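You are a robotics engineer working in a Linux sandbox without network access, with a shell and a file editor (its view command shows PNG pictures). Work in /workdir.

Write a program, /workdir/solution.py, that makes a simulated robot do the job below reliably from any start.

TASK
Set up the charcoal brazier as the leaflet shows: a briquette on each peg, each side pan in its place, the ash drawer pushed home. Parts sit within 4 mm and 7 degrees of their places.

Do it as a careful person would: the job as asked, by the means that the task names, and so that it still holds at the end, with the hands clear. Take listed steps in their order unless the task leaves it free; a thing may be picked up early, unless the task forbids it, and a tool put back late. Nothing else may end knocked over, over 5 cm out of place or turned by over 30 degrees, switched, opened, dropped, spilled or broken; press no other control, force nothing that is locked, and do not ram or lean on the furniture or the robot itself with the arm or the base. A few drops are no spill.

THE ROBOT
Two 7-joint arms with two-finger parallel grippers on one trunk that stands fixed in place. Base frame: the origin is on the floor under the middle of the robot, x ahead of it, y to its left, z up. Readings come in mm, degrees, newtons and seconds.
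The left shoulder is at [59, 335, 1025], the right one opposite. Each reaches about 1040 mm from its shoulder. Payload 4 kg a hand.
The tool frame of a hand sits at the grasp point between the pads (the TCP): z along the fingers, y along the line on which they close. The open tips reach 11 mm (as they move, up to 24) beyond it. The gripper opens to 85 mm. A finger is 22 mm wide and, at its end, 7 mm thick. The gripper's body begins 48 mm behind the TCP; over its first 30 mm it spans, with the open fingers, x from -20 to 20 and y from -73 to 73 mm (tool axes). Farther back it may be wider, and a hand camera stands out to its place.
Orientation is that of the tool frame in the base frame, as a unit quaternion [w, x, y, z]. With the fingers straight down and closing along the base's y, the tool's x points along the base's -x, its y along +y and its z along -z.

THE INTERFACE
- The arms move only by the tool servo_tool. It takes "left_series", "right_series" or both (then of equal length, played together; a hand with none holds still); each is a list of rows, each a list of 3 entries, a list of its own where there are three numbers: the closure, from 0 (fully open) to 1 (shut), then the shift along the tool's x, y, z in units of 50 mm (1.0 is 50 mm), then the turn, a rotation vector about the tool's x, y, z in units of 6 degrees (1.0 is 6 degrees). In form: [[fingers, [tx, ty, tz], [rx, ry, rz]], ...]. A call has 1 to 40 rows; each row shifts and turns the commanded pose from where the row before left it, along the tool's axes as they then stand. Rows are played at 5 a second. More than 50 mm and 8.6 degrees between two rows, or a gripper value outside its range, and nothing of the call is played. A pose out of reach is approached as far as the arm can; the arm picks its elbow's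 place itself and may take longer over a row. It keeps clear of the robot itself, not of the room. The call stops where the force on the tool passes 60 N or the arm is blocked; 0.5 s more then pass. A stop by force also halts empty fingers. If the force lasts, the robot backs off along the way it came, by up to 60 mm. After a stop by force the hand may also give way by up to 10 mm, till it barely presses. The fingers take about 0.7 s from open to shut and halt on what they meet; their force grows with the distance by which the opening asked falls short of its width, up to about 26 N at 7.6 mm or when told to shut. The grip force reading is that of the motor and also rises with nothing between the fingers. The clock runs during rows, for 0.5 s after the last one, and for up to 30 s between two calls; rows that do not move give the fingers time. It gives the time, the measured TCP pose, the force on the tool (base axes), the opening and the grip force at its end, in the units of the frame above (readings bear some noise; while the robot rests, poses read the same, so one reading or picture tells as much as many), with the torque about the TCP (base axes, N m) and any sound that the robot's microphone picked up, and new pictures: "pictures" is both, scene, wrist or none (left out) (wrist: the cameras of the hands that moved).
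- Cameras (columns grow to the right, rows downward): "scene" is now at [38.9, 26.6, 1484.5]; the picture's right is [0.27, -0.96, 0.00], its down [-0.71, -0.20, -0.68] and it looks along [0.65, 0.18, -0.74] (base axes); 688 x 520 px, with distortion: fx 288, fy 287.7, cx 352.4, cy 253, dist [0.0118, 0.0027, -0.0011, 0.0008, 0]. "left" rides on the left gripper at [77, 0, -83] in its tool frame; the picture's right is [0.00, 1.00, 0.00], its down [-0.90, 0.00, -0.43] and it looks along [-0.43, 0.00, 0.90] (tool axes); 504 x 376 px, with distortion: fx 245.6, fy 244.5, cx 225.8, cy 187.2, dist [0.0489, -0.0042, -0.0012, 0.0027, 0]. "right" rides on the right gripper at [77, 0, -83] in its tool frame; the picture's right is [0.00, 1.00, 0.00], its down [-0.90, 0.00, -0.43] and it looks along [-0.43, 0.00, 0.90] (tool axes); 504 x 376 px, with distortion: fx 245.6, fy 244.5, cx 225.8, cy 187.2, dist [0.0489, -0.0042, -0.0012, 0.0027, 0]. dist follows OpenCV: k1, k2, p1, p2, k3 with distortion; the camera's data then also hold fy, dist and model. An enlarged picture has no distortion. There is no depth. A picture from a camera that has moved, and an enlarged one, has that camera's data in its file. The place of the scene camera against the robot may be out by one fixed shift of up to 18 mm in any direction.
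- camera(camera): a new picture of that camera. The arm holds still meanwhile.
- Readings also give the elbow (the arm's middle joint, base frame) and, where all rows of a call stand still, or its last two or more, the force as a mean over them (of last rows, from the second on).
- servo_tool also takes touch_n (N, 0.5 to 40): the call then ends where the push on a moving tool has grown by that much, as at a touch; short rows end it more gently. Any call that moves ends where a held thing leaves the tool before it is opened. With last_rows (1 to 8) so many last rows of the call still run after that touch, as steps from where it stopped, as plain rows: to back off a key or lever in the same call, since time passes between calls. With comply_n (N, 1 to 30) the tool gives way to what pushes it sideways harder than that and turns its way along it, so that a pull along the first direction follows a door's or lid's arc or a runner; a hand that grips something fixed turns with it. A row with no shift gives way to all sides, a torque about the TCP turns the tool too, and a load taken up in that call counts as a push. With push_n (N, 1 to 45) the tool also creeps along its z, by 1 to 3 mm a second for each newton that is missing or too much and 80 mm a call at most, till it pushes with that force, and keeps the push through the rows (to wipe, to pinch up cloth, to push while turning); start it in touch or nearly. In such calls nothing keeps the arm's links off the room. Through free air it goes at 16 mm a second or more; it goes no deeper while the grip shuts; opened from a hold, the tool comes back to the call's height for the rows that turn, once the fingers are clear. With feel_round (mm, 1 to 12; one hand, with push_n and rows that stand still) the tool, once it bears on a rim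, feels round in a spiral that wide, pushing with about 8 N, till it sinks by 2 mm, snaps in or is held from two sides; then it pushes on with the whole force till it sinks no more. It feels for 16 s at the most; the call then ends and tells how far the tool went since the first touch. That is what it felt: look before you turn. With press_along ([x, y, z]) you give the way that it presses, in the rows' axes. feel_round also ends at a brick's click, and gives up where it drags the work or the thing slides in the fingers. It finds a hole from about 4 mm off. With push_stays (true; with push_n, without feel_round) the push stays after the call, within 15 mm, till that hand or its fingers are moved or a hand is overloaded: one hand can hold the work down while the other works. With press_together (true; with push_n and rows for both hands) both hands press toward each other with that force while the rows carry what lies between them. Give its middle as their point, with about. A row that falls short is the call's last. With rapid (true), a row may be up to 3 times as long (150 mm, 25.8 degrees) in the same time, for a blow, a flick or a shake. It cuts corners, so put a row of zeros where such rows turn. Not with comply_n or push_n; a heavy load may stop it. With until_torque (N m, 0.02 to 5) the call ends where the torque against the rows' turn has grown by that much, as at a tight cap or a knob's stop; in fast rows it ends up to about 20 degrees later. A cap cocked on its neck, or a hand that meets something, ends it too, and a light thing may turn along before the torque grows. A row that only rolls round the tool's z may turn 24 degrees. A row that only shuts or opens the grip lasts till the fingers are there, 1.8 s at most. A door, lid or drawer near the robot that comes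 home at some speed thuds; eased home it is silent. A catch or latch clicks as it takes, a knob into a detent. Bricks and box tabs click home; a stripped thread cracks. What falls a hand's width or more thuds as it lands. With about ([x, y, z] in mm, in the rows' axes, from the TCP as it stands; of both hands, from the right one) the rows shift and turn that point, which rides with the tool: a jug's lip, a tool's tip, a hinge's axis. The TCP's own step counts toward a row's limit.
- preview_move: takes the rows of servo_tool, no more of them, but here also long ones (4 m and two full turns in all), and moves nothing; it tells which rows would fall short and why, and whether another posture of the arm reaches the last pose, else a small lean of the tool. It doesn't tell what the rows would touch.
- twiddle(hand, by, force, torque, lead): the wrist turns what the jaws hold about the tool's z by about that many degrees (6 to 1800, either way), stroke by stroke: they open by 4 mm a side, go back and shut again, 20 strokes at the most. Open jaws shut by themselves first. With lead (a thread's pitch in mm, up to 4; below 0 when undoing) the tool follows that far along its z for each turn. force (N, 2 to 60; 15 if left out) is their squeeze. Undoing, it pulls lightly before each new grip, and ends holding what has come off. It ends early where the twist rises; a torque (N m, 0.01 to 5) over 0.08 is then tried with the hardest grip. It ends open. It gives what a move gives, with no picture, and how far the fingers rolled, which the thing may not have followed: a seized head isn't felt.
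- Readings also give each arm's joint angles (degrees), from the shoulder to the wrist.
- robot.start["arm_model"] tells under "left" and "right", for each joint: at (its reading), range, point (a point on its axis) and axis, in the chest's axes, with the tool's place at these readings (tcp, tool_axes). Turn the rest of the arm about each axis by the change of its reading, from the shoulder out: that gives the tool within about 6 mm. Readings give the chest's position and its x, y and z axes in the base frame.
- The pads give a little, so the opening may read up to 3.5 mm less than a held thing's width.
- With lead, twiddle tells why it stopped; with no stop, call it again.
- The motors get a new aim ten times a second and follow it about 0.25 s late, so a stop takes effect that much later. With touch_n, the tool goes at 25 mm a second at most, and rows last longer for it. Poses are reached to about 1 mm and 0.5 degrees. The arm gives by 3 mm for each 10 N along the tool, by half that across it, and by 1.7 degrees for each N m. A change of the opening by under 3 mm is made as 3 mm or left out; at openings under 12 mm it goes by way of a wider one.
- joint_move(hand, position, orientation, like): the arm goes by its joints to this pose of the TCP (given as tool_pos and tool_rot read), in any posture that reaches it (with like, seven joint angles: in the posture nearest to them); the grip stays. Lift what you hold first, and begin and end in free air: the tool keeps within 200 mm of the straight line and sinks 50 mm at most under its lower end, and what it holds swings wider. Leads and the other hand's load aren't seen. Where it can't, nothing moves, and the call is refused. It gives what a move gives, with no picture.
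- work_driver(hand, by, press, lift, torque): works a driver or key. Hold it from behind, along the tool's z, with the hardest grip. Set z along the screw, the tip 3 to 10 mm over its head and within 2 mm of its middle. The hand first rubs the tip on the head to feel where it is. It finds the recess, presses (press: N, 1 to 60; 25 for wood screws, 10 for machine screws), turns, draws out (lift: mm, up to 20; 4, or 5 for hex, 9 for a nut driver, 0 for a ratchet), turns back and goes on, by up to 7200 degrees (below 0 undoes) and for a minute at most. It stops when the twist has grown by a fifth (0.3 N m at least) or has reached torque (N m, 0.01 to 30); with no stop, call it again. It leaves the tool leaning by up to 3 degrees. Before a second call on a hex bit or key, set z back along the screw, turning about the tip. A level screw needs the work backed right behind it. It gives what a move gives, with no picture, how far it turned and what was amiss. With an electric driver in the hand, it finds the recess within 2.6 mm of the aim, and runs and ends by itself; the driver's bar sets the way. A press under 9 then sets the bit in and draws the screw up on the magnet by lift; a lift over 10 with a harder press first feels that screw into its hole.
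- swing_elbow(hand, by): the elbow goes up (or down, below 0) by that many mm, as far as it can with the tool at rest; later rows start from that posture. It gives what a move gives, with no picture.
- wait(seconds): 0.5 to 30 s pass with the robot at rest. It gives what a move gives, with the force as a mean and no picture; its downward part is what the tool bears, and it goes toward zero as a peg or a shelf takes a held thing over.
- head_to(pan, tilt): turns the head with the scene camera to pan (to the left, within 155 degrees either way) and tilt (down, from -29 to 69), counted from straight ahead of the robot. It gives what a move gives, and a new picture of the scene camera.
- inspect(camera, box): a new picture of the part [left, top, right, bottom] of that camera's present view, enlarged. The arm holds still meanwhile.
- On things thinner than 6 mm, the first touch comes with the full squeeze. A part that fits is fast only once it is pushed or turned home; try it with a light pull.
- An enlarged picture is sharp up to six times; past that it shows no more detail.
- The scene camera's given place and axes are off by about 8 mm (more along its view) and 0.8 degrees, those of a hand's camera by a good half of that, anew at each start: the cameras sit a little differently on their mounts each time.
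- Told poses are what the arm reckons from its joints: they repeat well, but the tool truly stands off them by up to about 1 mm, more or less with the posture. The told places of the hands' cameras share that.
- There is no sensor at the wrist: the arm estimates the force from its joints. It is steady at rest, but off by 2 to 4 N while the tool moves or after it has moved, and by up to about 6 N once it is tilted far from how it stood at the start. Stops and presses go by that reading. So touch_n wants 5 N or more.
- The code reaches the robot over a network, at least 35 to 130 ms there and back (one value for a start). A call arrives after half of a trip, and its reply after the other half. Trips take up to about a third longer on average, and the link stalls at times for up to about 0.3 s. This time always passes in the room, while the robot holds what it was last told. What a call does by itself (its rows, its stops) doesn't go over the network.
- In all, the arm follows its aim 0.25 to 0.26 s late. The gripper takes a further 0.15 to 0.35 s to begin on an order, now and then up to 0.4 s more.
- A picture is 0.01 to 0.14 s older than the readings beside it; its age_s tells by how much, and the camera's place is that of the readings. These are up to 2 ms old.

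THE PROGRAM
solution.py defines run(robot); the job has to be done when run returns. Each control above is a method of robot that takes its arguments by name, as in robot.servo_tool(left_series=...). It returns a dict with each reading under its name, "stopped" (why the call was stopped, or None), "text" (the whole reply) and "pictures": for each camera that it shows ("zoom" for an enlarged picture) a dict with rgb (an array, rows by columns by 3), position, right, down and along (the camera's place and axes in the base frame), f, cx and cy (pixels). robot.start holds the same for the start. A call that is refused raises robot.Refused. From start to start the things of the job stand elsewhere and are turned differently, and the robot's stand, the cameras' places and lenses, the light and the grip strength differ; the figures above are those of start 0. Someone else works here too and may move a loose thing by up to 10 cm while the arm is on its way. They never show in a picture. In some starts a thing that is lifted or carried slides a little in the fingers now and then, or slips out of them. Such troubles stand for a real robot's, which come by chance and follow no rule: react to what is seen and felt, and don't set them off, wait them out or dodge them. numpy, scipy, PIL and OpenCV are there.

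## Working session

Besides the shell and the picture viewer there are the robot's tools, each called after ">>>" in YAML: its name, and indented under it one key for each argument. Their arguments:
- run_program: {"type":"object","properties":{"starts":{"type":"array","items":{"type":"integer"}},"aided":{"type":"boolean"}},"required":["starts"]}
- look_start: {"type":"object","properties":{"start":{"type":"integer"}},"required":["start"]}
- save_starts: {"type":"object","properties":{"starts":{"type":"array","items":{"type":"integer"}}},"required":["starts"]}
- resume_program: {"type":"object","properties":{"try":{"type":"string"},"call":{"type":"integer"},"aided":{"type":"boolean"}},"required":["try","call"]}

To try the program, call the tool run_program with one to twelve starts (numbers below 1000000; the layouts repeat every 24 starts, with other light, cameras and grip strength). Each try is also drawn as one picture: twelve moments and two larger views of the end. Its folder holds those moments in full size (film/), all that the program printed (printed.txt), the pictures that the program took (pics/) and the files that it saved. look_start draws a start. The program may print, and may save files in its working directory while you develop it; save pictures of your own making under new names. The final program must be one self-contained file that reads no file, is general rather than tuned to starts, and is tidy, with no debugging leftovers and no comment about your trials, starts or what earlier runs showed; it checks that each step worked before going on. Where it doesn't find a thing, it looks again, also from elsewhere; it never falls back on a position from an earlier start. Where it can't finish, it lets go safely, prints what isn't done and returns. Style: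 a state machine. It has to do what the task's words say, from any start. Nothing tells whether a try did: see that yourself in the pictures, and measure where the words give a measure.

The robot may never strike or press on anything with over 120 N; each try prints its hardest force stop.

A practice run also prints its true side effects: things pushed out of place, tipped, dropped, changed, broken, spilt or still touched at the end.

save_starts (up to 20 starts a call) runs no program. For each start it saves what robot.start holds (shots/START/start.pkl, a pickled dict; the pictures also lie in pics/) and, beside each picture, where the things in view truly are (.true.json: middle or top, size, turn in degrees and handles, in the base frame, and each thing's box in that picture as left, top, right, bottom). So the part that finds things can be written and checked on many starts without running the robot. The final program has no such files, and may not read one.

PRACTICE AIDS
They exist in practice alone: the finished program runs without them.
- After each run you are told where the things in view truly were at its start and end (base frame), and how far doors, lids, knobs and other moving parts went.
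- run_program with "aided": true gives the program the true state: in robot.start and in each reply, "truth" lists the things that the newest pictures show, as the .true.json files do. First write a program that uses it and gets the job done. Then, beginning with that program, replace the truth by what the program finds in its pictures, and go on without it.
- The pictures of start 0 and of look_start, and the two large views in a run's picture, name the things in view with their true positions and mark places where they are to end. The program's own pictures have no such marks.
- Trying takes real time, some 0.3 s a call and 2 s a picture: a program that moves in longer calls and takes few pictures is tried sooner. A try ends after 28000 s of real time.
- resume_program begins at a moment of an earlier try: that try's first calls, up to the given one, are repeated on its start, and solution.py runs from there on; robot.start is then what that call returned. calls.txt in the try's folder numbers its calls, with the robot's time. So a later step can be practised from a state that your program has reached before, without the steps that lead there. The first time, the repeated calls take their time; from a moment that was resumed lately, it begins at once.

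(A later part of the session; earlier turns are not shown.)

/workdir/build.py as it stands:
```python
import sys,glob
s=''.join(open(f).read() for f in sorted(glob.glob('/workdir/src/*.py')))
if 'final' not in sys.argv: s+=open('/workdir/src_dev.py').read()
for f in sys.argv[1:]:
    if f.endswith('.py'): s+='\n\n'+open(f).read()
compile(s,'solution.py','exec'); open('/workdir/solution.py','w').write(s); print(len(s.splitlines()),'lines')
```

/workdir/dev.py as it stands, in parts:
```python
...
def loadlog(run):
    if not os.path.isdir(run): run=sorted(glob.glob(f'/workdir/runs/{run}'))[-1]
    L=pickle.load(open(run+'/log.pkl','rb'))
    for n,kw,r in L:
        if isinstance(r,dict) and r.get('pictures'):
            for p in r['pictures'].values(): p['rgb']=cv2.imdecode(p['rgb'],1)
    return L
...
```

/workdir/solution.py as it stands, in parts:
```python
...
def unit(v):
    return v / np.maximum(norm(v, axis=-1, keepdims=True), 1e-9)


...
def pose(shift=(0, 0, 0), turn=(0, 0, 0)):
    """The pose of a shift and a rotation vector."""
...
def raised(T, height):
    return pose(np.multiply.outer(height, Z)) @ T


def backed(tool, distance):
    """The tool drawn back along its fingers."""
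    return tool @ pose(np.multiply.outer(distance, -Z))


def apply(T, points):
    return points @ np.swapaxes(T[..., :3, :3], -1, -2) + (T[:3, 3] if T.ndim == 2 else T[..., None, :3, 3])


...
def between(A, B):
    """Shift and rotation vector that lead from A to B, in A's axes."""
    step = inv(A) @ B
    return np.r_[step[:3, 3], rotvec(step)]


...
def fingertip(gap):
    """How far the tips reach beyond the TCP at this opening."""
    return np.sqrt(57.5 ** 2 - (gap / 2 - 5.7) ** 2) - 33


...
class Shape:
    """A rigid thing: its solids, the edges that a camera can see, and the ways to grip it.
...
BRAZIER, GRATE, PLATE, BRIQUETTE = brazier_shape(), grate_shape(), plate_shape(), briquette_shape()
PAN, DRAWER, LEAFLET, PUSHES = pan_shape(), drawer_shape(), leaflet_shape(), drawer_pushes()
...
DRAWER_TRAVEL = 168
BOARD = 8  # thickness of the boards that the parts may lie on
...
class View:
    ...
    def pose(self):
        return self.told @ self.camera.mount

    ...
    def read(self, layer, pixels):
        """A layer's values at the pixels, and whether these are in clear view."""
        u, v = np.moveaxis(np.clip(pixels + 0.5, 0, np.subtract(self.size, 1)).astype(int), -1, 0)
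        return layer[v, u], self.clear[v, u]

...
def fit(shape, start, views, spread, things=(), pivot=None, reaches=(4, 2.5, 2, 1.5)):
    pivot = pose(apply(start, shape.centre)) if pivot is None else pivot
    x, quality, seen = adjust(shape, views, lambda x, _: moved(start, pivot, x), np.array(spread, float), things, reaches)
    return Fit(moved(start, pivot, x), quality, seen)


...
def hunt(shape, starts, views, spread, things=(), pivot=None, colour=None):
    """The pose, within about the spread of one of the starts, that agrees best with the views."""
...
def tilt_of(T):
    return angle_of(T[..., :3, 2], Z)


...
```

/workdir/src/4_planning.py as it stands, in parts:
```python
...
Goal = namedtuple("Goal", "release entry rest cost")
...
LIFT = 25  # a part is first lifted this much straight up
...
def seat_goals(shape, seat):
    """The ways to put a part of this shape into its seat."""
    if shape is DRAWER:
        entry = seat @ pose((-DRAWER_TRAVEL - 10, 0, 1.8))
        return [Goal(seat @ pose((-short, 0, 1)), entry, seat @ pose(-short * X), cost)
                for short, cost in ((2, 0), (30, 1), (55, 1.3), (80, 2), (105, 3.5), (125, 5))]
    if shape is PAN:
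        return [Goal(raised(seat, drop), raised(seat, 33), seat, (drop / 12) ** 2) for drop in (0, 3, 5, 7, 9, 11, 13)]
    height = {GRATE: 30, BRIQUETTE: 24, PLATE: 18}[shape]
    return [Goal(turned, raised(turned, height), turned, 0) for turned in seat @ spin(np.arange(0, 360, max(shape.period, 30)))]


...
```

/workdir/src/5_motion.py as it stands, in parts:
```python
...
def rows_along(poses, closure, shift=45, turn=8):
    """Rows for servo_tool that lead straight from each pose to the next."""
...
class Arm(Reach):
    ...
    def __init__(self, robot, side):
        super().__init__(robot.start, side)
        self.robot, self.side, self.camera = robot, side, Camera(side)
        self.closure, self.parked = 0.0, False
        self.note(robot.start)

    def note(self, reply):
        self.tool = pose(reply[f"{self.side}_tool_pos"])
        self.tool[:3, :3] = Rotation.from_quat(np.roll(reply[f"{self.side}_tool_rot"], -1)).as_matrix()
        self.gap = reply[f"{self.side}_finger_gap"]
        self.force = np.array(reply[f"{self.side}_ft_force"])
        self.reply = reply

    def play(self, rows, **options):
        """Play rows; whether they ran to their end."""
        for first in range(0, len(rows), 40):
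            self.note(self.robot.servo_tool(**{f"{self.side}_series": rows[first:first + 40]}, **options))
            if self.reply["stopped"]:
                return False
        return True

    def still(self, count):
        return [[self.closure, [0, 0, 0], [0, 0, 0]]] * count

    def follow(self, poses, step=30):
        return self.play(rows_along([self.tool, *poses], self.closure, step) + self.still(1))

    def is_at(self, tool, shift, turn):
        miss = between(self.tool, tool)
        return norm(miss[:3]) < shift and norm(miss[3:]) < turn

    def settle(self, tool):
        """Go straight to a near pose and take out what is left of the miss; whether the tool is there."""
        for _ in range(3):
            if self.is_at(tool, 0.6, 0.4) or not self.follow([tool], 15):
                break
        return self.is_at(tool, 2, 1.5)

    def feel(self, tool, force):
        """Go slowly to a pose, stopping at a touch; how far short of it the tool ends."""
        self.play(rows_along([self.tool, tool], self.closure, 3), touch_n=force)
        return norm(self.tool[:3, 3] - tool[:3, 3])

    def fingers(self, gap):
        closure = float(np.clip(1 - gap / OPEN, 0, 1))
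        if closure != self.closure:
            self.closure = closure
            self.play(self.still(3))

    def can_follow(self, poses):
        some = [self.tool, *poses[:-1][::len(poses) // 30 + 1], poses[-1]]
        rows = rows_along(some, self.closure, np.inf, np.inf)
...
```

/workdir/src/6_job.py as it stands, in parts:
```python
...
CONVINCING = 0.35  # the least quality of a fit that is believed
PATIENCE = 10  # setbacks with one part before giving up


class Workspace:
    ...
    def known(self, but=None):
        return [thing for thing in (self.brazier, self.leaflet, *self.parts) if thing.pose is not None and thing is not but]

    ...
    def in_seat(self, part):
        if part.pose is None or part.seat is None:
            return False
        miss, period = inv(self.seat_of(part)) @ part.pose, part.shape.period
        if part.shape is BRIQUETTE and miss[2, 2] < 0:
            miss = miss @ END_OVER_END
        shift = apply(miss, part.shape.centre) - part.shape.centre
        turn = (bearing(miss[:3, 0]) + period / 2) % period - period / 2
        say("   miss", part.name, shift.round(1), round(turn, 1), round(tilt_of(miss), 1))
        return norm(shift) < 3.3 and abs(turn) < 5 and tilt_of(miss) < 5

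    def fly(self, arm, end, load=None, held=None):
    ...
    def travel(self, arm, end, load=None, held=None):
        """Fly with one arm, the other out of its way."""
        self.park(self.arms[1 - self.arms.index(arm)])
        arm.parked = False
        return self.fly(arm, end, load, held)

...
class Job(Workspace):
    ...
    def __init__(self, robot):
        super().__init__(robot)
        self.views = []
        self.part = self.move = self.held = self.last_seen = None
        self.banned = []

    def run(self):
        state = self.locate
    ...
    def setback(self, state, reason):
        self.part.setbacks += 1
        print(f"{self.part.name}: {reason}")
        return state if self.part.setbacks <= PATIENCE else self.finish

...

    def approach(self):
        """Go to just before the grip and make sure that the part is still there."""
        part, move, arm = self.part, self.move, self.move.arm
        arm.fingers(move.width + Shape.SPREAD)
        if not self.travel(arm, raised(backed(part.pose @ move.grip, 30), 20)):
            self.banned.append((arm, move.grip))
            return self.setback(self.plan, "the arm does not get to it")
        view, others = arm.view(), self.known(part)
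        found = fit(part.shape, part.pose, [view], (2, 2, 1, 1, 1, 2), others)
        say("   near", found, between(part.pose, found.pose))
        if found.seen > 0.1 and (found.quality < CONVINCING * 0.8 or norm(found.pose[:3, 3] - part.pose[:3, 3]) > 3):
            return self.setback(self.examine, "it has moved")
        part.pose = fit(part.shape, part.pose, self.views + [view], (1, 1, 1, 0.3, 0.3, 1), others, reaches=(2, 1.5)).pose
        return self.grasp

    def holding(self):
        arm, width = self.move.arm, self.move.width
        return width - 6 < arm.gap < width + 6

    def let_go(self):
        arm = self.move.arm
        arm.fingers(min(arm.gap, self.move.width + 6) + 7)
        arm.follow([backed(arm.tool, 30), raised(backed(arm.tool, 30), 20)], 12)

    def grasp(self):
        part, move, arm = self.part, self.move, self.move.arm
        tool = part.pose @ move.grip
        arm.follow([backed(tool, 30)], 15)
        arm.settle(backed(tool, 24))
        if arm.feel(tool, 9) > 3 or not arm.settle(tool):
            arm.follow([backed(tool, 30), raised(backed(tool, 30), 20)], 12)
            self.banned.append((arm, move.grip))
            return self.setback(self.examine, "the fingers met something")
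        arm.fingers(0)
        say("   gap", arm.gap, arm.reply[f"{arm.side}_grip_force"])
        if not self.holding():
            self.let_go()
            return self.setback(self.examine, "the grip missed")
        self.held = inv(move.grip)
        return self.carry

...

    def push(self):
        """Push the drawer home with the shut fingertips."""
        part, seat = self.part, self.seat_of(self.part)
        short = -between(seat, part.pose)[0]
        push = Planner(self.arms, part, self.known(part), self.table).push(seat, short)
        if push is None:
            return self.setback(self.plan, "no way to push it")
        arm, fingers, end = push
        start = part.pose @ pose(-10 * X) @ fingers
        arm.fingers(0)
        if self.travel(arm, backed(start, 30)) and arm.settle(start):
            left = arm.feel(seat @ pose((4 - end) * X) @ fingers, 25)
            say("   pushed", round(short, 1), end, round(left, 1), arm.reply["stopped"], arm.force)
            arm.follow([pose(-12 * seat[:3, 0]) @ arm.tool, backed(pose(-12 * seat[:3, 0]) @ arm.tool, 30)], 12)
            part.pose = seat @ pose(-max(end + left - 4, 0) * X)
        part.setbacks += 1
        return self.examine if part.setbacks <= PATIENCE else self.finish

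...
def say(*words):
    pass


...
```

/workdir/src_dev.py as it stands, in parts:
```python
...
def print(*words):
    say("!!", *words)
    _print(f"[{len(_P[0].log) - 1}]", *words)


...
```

```bash
cd /workdir && awk -F'[][]' '$2>=109 && $2<=140' runs/009_start13/trace.txt | cut -c1-140; python3 - <<'E'
import sys; sys.path.insert(0,'/workdir')
from t2 import *
L=loadlog('009_start13')
for i in range(110,126):
    n,kw,r=L[i]
    print(i,n,r.get('t'),r.get('right_tool_pos'),r.get('left_tool_pos'),[t['centre'] for t in r['truth'] if 'briq' in t['name'] and abs(t['centre'][0]-660)<70 and t['centre'][1]>380])
import collections
print(collections.Counter(n for n,_,_ in L))
E
```

```text
[109]    examine briquette 3 q0.86 seen1.00 at[615.3 386.8 747.9] yaw-1.8 tilt0.0
[109]    neighbour briquette 1 q0.30 seen0.54 at[592.5 258.1 753.6] yaw40.8 tilt21.0
[109]    find briquette 1 0.9 q0.88 seen1.00 at[595.  255.1 745.5] yaw38.5 tilt23.0
[109]    miss briquette 3 [-292.5 -279.1  -57.1] -16.1 0.0
[109] plan
[109]    move left tilt0 w32 at[ 0. -0. 16.] c0.0 off0
[109] approach
[113]    near q0.83 seen1.00 at[615.3 385.5 747.6] yaw-2.3 tilt0.3 [ 0.  -1.3 -0.3 -0.3 -0.1 -0.5]
[113] grasp
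[122]    gap 0.0 25.3
[124] !! briquette 3: the grip missed
[124] examine
[131]    examine briquette 3 q0.17 seen1.00 at[612.6 390.7 760.8] yaw-3.6 tilt0.0
[131]    find briquette 3 0.89 q0.86 seen0.98 at[613.5 316.3 748.2] yaw-5.7 tilt0.0
[131]    neighbour briquette 5 q0.34 seen0.89 at[549.  315.1 753.2] yaw13.5 tilt0.6
[131]    find briquette 5 0.83 q0.80 seen0.90 at[551.3 314.5 748.2] yaw12.1 tilt0.0
[131]    miss briquette 3 [-360.8 -296.5  -56.8] -20.0 0.0
[131] plan
[131]    move left tilt0 w32 at[ 0. -0. 16.] c0.0 off0
[131] approach
[135]    near q0.85 seen1.00 at[612.8 316.6 747.9] yaw-5.7 tilt0.2 [-0.7  0.3 -0.3 -0.2  0.   0. ]
[135] grasp
110 servo_tool 223.6 [434.2, -395.7, 1104.3] [615.6, 383.7, 872.5] [[616.0, 386.0, 766.0], [705.0, 391.0, 766.0], [716.0, 461.0, 766.0]]
111 preview_move None None None [[616.0, 386.0, 766.0], [705.0, 391.0, 766.0], [716.0, 461.0, 766.0]]
112 servo_tool 230.9 [434.2, -395.7, 1104.3] [615.2, 386.7, 837.3] [[616.0, 386.0, 766.0], [705.0, 391.0, 766.0], [716.0, 461.0, 766.0]]
113 camera None None None [[616.0, 386.0, 766.0], [705.0, 391.0, 766.0], [716.0, 461.0, 766.0]]
114 servo_tool 232.3 [434.2, -395.7, 1104.3] [615.9, 385.8, 818.0] [[705.0, 391.0, 766.0], [716.0, 461.0, 766.0]]
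115 servo_tool 233.3 [434.2, -395.7, 1104.3] [614.5, 386.7, 811.9] [[705.0, 391.0, 766.0], [716.0, 461.0, 766.0]]
116 servo_tool 234.4 [434.2, -395.7, 1104.3] [616.1, 386.9, 812.9] [[705.0, 391.0, 766.0], [716.0, 461.0, 766.0]]
117 servo_tool 235.5 [434.2, -395.7, 1104.3] [615.5, 385.9, 811.7] [[705.0, 391.0, 766.0], [716.0, 461.0, 766.0]]
118 servo_tool 237.8 [434.2, -395.7, 1104.3] [615.4, 386.5, 787.3] [[705.0, 391.0, 766.0], [716.0, 461.0, 766.0]]
119 servo_tool 238.8 [434.2, -395.7, 1104.3] [615.1, 386.4, 788.7] [[705.0, 391.0, 766.0], [716.0, 461.0, 766.0]]
120 servo_tool 239.9 [434.2, -395.7, 1104.3] [615.7, 387.3, 787.3] [[705.0, 391.0, 766.0], [716.0, 461.0, 766.0]]
121 servo_tool 240.9 [434.2, -395.7, 1104.3] [615.1, 386.6, 788.5] [[705.0, 391.0, 766.0], [716.0, 461.0, 766.0]]
122 servo_tool 242.7 [434.2, -395.7, 1104.3] [615.0, 386.6, 788.3] [[705.0, 391.0, 766.0], [716.0, 461.0, 766.0]]
123 servo_tool 244.3 [434.2, -395.7, 1104.3] [615.0, 386.6, 788.3] [[705.0, 391.0, 766.0], [716.0, 461.0, 766.0]]
124 servo_tool 246.2 [434.2, -395.7, 1104.3] [615.5, 385.8, 838.1] [[705.0, 391.0, 766.0], [716.0, 461.0, 766.0]]
125 preview_move None None None [[705.0, 391.0, 766.0], [716.0, 461.0, 766.0]]
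Counter({'servo_tool': 357, 'camera': 108, 'preview_move': 104, 'start': 1})
```

```bash
cd /workdir && stat -c '%y %n' runs/009_start0/{solution.py,log.pkl,film.png} runs/009_start13/{log.pkl,film.png} runs/009_start0/pics/000_left.png solution.py; du -sh runs/009_start0; python3 - <<'E'
import re
s=open('/workdir/src/5_motion.py').read()
a=s.index('    def follow(self'); b=s.index('    def fingers(self')
s=s[:a]+'''    def is_at(self, tool, shift, turn):
        miss = between(self.tool, tool)
        return norm(miss[:3]) < shift and norm(miss[3:]) < turn

    def follow(self, poses, step=30, **options):
        """Move through the poses, by so many mm a row at most; whether nothing stopped the arm."""
        start = self.aim if self.is_at(self.aim, 1.6, 1) else self.tool
        done = self.play(rows_along([start, *poses], self.closure, step) + self.still(1), **options)
        self.aim = poses[-1] if done else self.tool
        return done

    def settle(self, tool):
        """Go straight to a near pose, unless the tool is there; whether it then is."""
        for _ in range(2):
            if self.is_at(tool, 1.2, 0.7) or not self.follow([tool], 15):
                break
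        return self.is_at(tool, 2.5, 1.5)

    def feel(self, tool, force):
        """Go slowly to a pose, stopping at a touch; how far short of it the tool ends."""
        self.follow([tool], 3, touch_n=force)
        return norm(self.tool[:3, 3] - tool[:3, 3])

'''+s[b:]
s=s.replace('''        self.note(robot.start)

    def note''','''        self.note(robot.start)
        self.aim = self.tool

    def note''')
s=s.replace('''            return False
        return not self.reply["stopped"]
''','''            return False
        self.aim = self.tool
        return not self.reply["stopped"]
''')
s=s.replace("        self.force = np.array(reply[f\"{self.side}_ft_force\"])\n","        self.force = np.array(reply[f\"{self.side}_ft_force\"])\n")
open('/workdir/src/5_motion.py','w').write(s)

s=open('/workdir/src/4_planning.py').read()
s=s.replace("pose((-DRAWER_TRAVEL - 10, 0, 1.8))","pose((-DRAWER_TRAVEL - 26, 0, 2))").replace("seat @ pose((-short, 0, 1)), entry","seat @ pose((-short, 0, 2)), entry")
open('/workdir/src/4_planning.py','w').write(s)

s=open('/workdir/src/6_job.py').read()
s=s.replace('''        return norm(shift) < 3.3 and abs(turn) < 5 and tilt_of(miss) < 5
''','''        leeway = 1.7 if part.shape is PAN else 1  # a pan that is down in the trough has no room to be off
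        return norm(shift) < 3.2 * leeway and max(abs(turn), tilt_of(miss)) < 5 * leeway
''')
a=s.index('    def approach(self):'); b=s.index('    def push(self):')
s=s[:a]+'''    def approach(self):
        """Go to just before the grip and make sure that the part is still there."""
        part, move, arm = self.part, self.move, self.move.arm
        tool = part.pose @ move.grip
        arm.fingers(move.width + Shape.SPREAD)
        if not (self.travel(arm, backed(tool, 30)) and arm.follow([backed(tool, 22)], 8)):
            self.banned.append((arm, move.grip))
            return self.setback(self.plan, "the arm does not get to it")
        view, others = arm.view(), self.known(part)
        found = fit(part.shape, part.pose, [view], (2, 2, 1, 1, 1, 2), others)
        say("   near", found, between(part.pose, found.pose))
        if found.seen > 0.1 and (found.quality < CONVINCING or norm(found.pose[:3, 3] - part.pose[:3, 3]) > 3.5):
            self.withdraw(8)
            return self.setback(self.examine, "it has moved")
        part.pose = fit(part.shape, part.pose, self.views + [view], (1, 1, 1, 0.3, 0.3, 1), others, reaches=(2, 1.5)).pose
        return self.grasp

    def holding(self):
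        return abs(self.move.arm.gap - self.move.width) < 6.5

    def withdraw(self, distance=30):
        arm = self.move.arm
        arm.follow([backed(arm.tool, distance), raised(backed(arm.tool, distance), 20)], 12)

    def let_go(self):
        self.move.arm.fingers(self.move.arm.gap + 7)
        self.withdraw()

    def grasp(self):
        part, move, arm = self.part, self.move, self.move.arm
        tool = part.pose @ move.grip
        if arm.feel(tool, 9) > 3 or not arm.settle(tool):
            self.withdraw()
            self.banned.append((arm, move.grip))
            return self.setback(self.examine, "the fingers met something")
        arm.fingers(0)
        say("   gap", arm.gap, arm.reply[f"{arm.side}_grip_force"])
        if not self.holding():
            self.let_go()
            return self.setback(self.examine, "the grip missed")
        self.held, self.catches = inv(move.grip), 0
        self.move = move._replace(start=part.pose)
        arm.follow([raised(arm.tool, LIFT)], 10)
        return self.carry

    def dropped(self):
        arm = self.move.arm
        self.last_seen = apply(arm.tool @ self.held, self.part.shape.centre)
        self.part.pose = None
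        arm.follow([raised(arm.tool, 40)], 12)
        return self.setback(self.search, "it slipped out of the fingers")

    def turn_back(self, reason):
        """Make the place that the part was taken from its goal."""
        move = self.move
        print(f"{self.part.name}: {reason}")
        self.part.setbacks += 1
        self.banned.append((move.arm, move.grip))
        self.move = move._replace(goal=Goal(move.start, raised(move.start, LIFT), move.start, 0), final=False)
        return self.carry

    def carry(self):
        part, move, arm = self.part, self.move, self.move.arm
        arrived = self.holding() and self.travel(arm, move.goal.entry @ inv(self.held), part, self.held)
        if not self.holding():
            return self.dropped
        if not arrived and move.goal.rest is not move.start:
            return self.turn_back("the arm does not get to the goal")
        return self.align

    def align(self):
        """Measure how the part sits in the hand, and that the brazier still stands where it did."""
        part, move, arm = self.part, self.move, self.move.arm
        view, others, expected = arm.view(), self.known(part), arm.tool @ self.held
        pads = arm.tool @ pose((fingertip(move.width) - 8) * Z)
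        spread = np.array([2, 0.3, 2, 0.5, 4, 0.5])
        found = fit(part.shape, expected, [view], spread, others, pads)
        say("   in hand", found, between(expected, found.pose))
        slid = fit(part.shape, hunt(part.shape, expected[None], [view], spread * 2.5, others, pads), [view], spread, others, pads)
        say("   slid?", slid, between(expected, slid.pose))
        if slid.quality > found.quality + 0.08:
            found = slid
        if found.quality > CONVINCING:
            self.held = inv(arm.tool) @ found.pose
        part.pose = arm.tool @ self.held
        if move.final:
            base = self.grate if part.shape is BRIQUETTE else self.brazier
            found = fit(base.shape, base.pose, [view], (1.5, 1.5, 0.3, 0.01, 0.01, 0.7), self.known(base))
            say("   base", found, between(base.pose, found.pose))
        return self.lower

    def lower(self):
        """Bring the part into its goal by feel; after a catch, try a little to the side."""
        part, move, arm = self.part, self.move, self.move.arm
        way = unit(move.goal.release[:3, 3] - move.goal.entry[:3, 3])
        first = Z if abs(way[2]) < 0.5 else X
        aside = pose(np.array(RETRIES[self.catches]) @ [first, np.cross(way, first)])
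        entry, release = (aside @ goal @ inv(self.held) for goal in (move.goal.entry, move.goal.release))
        beyond = 0 if norm(move.goal.release - move.goal.rest) > 0.1 else 2.5 if move.final else BOARD + 2
        arm.settle(entry)
        short = arm.feel(pose(way * beyond) @ release, 6) - beyond
        say("   lowered", round(short, 1), bool(arm.reply["stopped"]), arm.force, arm.gap)
        if not self.holding():
            return self.dropped
        if short > 3.5 and move.final:
            arm.follow([entry], 10)
            self.catches += 1
            print(f"{part.name}: it caught on the way in")
            if self.catches < len(RETRIES):
                return self.align
            self.catches = 0
            return self.turn_back("it does not go in")
        part.pose = move.goal.rest
        if move.goal.rest is not move.start:
            self.banned = []
        self.let_go()
        return self.examine if part.setbacks <= PATIENCE else self.finish

'''+s[b:]
s=s.replace('''PATIENCE = 10  # setbacks with one part before giving up
''','''PATIENCE = 10  # setbacks with one part before giving up
RETRIES = ((0, 0), (2.2, 0), (-2.2, 0), (0, 2.5), (0, -2.5), (4.5, 0), (-4.5, 0))  # offsets across the way in
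''')
s=s.replace("        self.banned = []\n\n    def run","        self.banned, self.catches = [], 0\n\n    def run")
open('/workdir/src/6_job.py','w').write(s)
E
python3 build.py
```

```text
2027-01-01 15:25:54.475598451 +0000 runs/009_start0/solution.py
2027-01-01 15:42:13.147424329 +0000 runs/009_start0/log.pkl
1970-01-01 00:00:00.000000000 +0000 runs/009_start0/film.png
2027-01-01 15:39:20.931418035 +0000 runs/009_start13/log.pkl
1970-01-01 00:00:00.000000000 +0000 runs/009_start13/film.png
1970-01-01 00:00:00.000000000 +0000 runs/009_start0/pics/000_left.png
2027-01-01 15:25:34.354765791 +0000 solution.py
68M	runs/009_start0
1663 lines
```

>>> run_program:
  starts: [1,2,3,5]
  aided: true

```text
start 1: the program ran to its end; ended at 949 s after 544 calls; force stops 0; side effects: none; picture: runs/010_start1/film.png
truly, at the start (base frame, mm): charcoal brazier middle [429.0, 662.0, 794.0], turned -46.0 degrees; ash drawer middle [37.0, 856.0, 765.0], turned 131.0 degrees; fire grate middle [256.0, 851.0, 770.0], turned -45.0 degrees; charcoal briquette middle [594.0, 283.0, 766.0], turned -45.0 degrees; charcoal briquette middle [684.0, 251.0, 762.0], turned 40.0 degrees; charcoal briquette middle [672.0, 361.0, 766.0], turned -23.0 degrees; charcoal briquette middle [729.0, 300.0, 763.0], turned -143.0 degrees; charcoal briquette middle [802.0, 444.0, 766.0], turned -98.0 degrees; charcoal briquette middle [899.0, 546.0, 758.0], turned 113.0 degrees; corn side pan middle [622.0, 495.0, 766.0], turned -45.0 degrees; kimchi side pan middle [512.0, 385.0, 766.0], turned -45.0 degrees; garlic side pan middle [718.0, 592.0, 766.0], turned 129.0 degrees; chilli side pan middle [567.0, 440.0, 766.0], turned -45.0 degrees; domed grill plate middle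 [203.0, 1005.0, 772.0], turned -45.0 degrees; pan board middle [639.0, 433.0, 744.0], turned -45.0 degrees; charcoal brazier leaflet middle [651.0, 934.0, 873.0], turned -39.0 degrees
truly, at the end (base frame, mm): charcoal brazier middle [429.0, 662.0, 794.0], turned -46.0 degrees; ash drawer middle [391.0, 701.0, 770.0], turned -46.0 degrees; corn side pan middle [361.0, 597.0, 843.0], turned -45.0 degrees; kimchi side pan middle [493.0, 594.0, 843.0], turned 44.0 degrees; garlic side pan middle [496.0, 727.0, 843.0], turned 136.0 degrees; chilli side pan middle [365.0, 730.0, 843.0], turned -136.0 degrees; domed grill plate middle [428.0, 663.0, 866.0], turned -91.0 degrees; grate board middle [189.0, 902.0, 744.0], turned -45.0 degrees
[198] servo_tool stopped in row 5 (left hand): the held thing left the tool; the commanded pose is now the measured one
[199] briquette 5: it slipped out of the fingers
[416] servo_tool stopped in row 6 (left hand): the held thing left the tool; the commanded pose is now the measured one
[417] garlic pan: it slipped out of the fingers
[446] garlic pan: it caught on the way in
[450] garlic pan: it caught on the way in
[454] garlic pan: it caught on the way in
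[515] ash drawer: it caught on the way in
[544] The brazier is set up.
[544] calls 545 cpu 81

start 2: the program ran to its end; ended at 869 s after 481 calls; force stops 0; side effects: none; picture: runs/010_start2/film.png
truly, at the start (base frame, mm): charcoal brazier middle [437.0, 582.0, 794.0], turned 44.0 degrees; ash drawer middle [115.0, 731.0, 765.0], turned -45.0 degrees; fire grate middle [289.0, 736.0, 770.0], turned -45.0 degrees; charcoal briquette middle [577.0, 195.0, 766.0], turned 157.0 degrees; charcoal briquette middle [648.0, 173.0, 766.0], turned -94.0 degrees; charcoal briquette middle [708.0, 289.0, 766.0], turned -47.0 degrees; charcoal briquette middle [767.0, 264.0, 762.0], turned 39.0 degrees; charcoal briquette middle [822.0, 376.0, 766.0], turned -152.0 degrees; charcoal briquette middle [914.0, 453.0, 758.0], turned 132.0 degrees; corn side pan middle [622.0, 425.0, 766.0], turned -45.0 degrees; kimchi side pan middle [512.0, 314.0, 766.0], turned -45.0 degrees; garlic side pan middle [677.0, 480.0, 766.0], turned -45.0 degrees; chilli side pan middle [567.0, 369.0, 766.0], turned -45.0 degrees; domed grill plate middle [159.0, 950.0, 771.0], turned -52.0 degrees
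truly, at the end (base frame, mm): charcoal brazier middle [437.0, 582.0, 794.0], turned 44.0 degrees; ash drawer middle [398.0, 545.0, 770.0], turned 44.0 degrees; corn side pan middle [502.0, 513.0, 843.0], turned 43.0 degrees; kimchi side pan middle [505.0, 647.0, 843.0], turned 135.0 degrees; garlic side pan middle [373.0, 650.0, 843.0], turned -136.0 degrees; chilli side pan middle [370.0, 516.0, 843.0], turned -46.0 degrees; domed grill plate middle [437.0, 582.0, 866.0], turned -16.0 degrees; grate board middle [222.0, 787.0, 744.0], turned -45.0 degrees
[481] The brazier is set up.
[481] calls 482 cpu 71

start 3: the program ran to its end; ended at 1230 s after 663 calls; force stops 0; side effects: none; picture: runs/010_start3/film.png
truly, at the start (base frame, mm): charcoal brazier middle [650.0, 163.0, 794.0], turned 90.0 degrees; ash drawer middle [593.0, 500.0, 765.0], turned -90.0 degrees; fire grate middle [720.0, 382.0, 770.0], turned -90.0 degrees; charcoal briquette middle [603.0, -220.0, 766.0], turned 141.0 degrees; charcoal briquette middle [641.0, -303.0, 763.0], turned -45.0 degrees; charcoal briquette middle [713.0, -233.0, 766.0], turned -95.0 degrees; charcoal briquette middle [532.0, -287.0, 763.0], turned 103.0 degrees; charcoal briquette middle [769.0, -314.0, 758.0], turned 171.0 degrees; charcoal briquette middle [977.0, -277.0, 758.0], turned -2.0 degrees; corn side pan middle [740.0, -90.0, 766.0], turned -90.0 degrees; kimchi side pan middle [584.0, -90.0, 766.0], turned -90.0 degrees; garlic side pan middle [818.0, -90.0, 766.0], turned -90.0 degrees; chilli side pan middle [662.0, -90.0, 766.0], turned -90.0 degrees; domed grill plate middle [773.0, 624.0, 771.0], turned 45.0 degrees; pan board middle [708.0, -145.0, 744.0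], turned -90.0 degrees
truly, at the end (base frame, mm): charcoal brazier middle [650.0, 163.0, 794.0], turned 90.0 degrees; ash drawer middle [649.0, 110.0, 770.0], turned 90.0 degrees; corn side pan middle [743.0, 164.0, 843.0], turned 91.0 degrees; kimchi side pan middle [650.0, 257.0, 843.0], turned -180.0 degrees; garlic side pan middle [557.0, 163.0, 843.0], turned -89.0 degrees; chilli side pan middle [650.0, 71.0, 843.0], turned 1.0 degrees; domed grill plate middle [651.0, 164.0, 866.0], turned -60.0 degrees
[153] briquette 3: it caught on the way in
[157] briquette 3: it caught on the way in
[161] briquette 3: it caught on the way in
[165] briquette 3: it caught on the way in
[227] briquette 2: it caught on the way in
[231] briquette 2: it caught on the way in
[235] briquette 2: it caught on the way in
[239] briquette 2: it caught on the way in
[243] briquette 2: it caught on the way in
[247] briquette 2: it caught on the way in
[251] briquette 2: it caught on the way in
[251] briquette 2: it does not go in
[628] ash drawer: it caught on the way in
[633] ash drawer: it caught on the way in
[663] The brazier is set up.
[663] calls 664 cpu 91

start 5: the program ran to its end; ended at 638 s after 337 calls; force stops 0; side effects: none; picture: runs/010_start5/film.png
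truly, at the start (base frame, mm): charcoal brazier middle [667.0, -371.0, 794.0], turned -133.0 degrees; ash drawer middle [940.0, -9.0, 765.0], turned 45.0 degrees; fire grate middle [823.0, -203.0, 770.0], turned -118.0 degrees; charcoal briquette middle [275.0, -503.0, 766.0], turned 13.0 degrees; charcoal briquette middle [267.0, -615.0, 764.0], turned -43.0 degrees; charcoal briquette middle [353.0, -589.0, 766.0], turned -112.0 degrees; charcoal briquette middle [313.0, -665.0, 763.0], turned 63.0 degrees; charcoal briquette middle [448.0, -747.0, 766.0], turned -43.0 degrees; charcoal briquette middle [546.0, -806.0, 758.0], turned -47.0 degrees; corn side pan middle [487.0, -537.0, 766.0], turned -134.0 degrees; kimchi side pan middle [375.0, -429.0, 766.0], turned -134.0 degrees; garlic side pan middle [590.0, -643.0, 764.0], turned -139.0 degrees; chilli side pan middle [431.0, -483.0, 766.0], turned -134.0 degrees; domed grill plate middle [1047.0, -154.0, 772.0], turned -133.0 degrees; pan board middle [426.0, -554.0, 744.0], turned -134.0 degrees
truly, at the end (base frame, mm): charcoal brazier middle [667.0, -371.0, 794.0], turned -133.0 degrees; ash drawer middle [940.0, -9.0, 765.0], turned 45.0 degrees; fire grate middle [667.0, -371.0, 818.0], turned 167.0 degrees; charcoal briquette middle [695.0, -342.0, 822.0], turned -132.0 degrees; charcoal briquette middle [638.0, -403.0, 822.0], turned 167.0 degrees; charcoal briquette middle [707.0, -380.0, 822.0], turned -133.0 degrees; charcoal briquette middle [655.0, -332.0, 822.0], turned -15.0 degrees; charcoal briquette middle [514.0, -653.0, 766.0], turned -34.0 degrees; charcoal briquette middle [679.0, -411.0, 822.0], turned 47.0 degrees; corn side pan middle [487.0, -537.0, 766.0], turned -134.0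 degrees; kimchi side pan middle [375.0, -429.0, 766.0], turned -134.0 degrees; garlic side pan middle [590.0, -643.0, 764.0], turned -139.0 degrees; chilli side pan middle [431.0, -483.0, 766.0], turned -134.0 degrees; domed grill plate middle [1047.0, -154.0, 772.0], turned -133.0 degrees
[180] servo_tool stopped in row 10 (right hand): the held thing left the tool; the commanded pose is now the measured one
[181] briquette 4: it slipped out of the fingers
[194] briquette 4: no way to take it
[287] briquette 4: no way to take it
[293] briquette 4: no way to take it
[299] briquette 4: no way to take it
[305] briquette 4: no way to take it
[311] briquette 4: no way to take it
[317] briquette 4: no way to take it
[323] briquette 4: no way to take it
[329] briquette 4: no way to take it
[335] briquette 4: no way to take it
[337] Not done: briquette 4, kimchi pan, corn pan, chilli pan, garlic pan, grill plate, ash drawer
[337] calls 338 cpu 67
```

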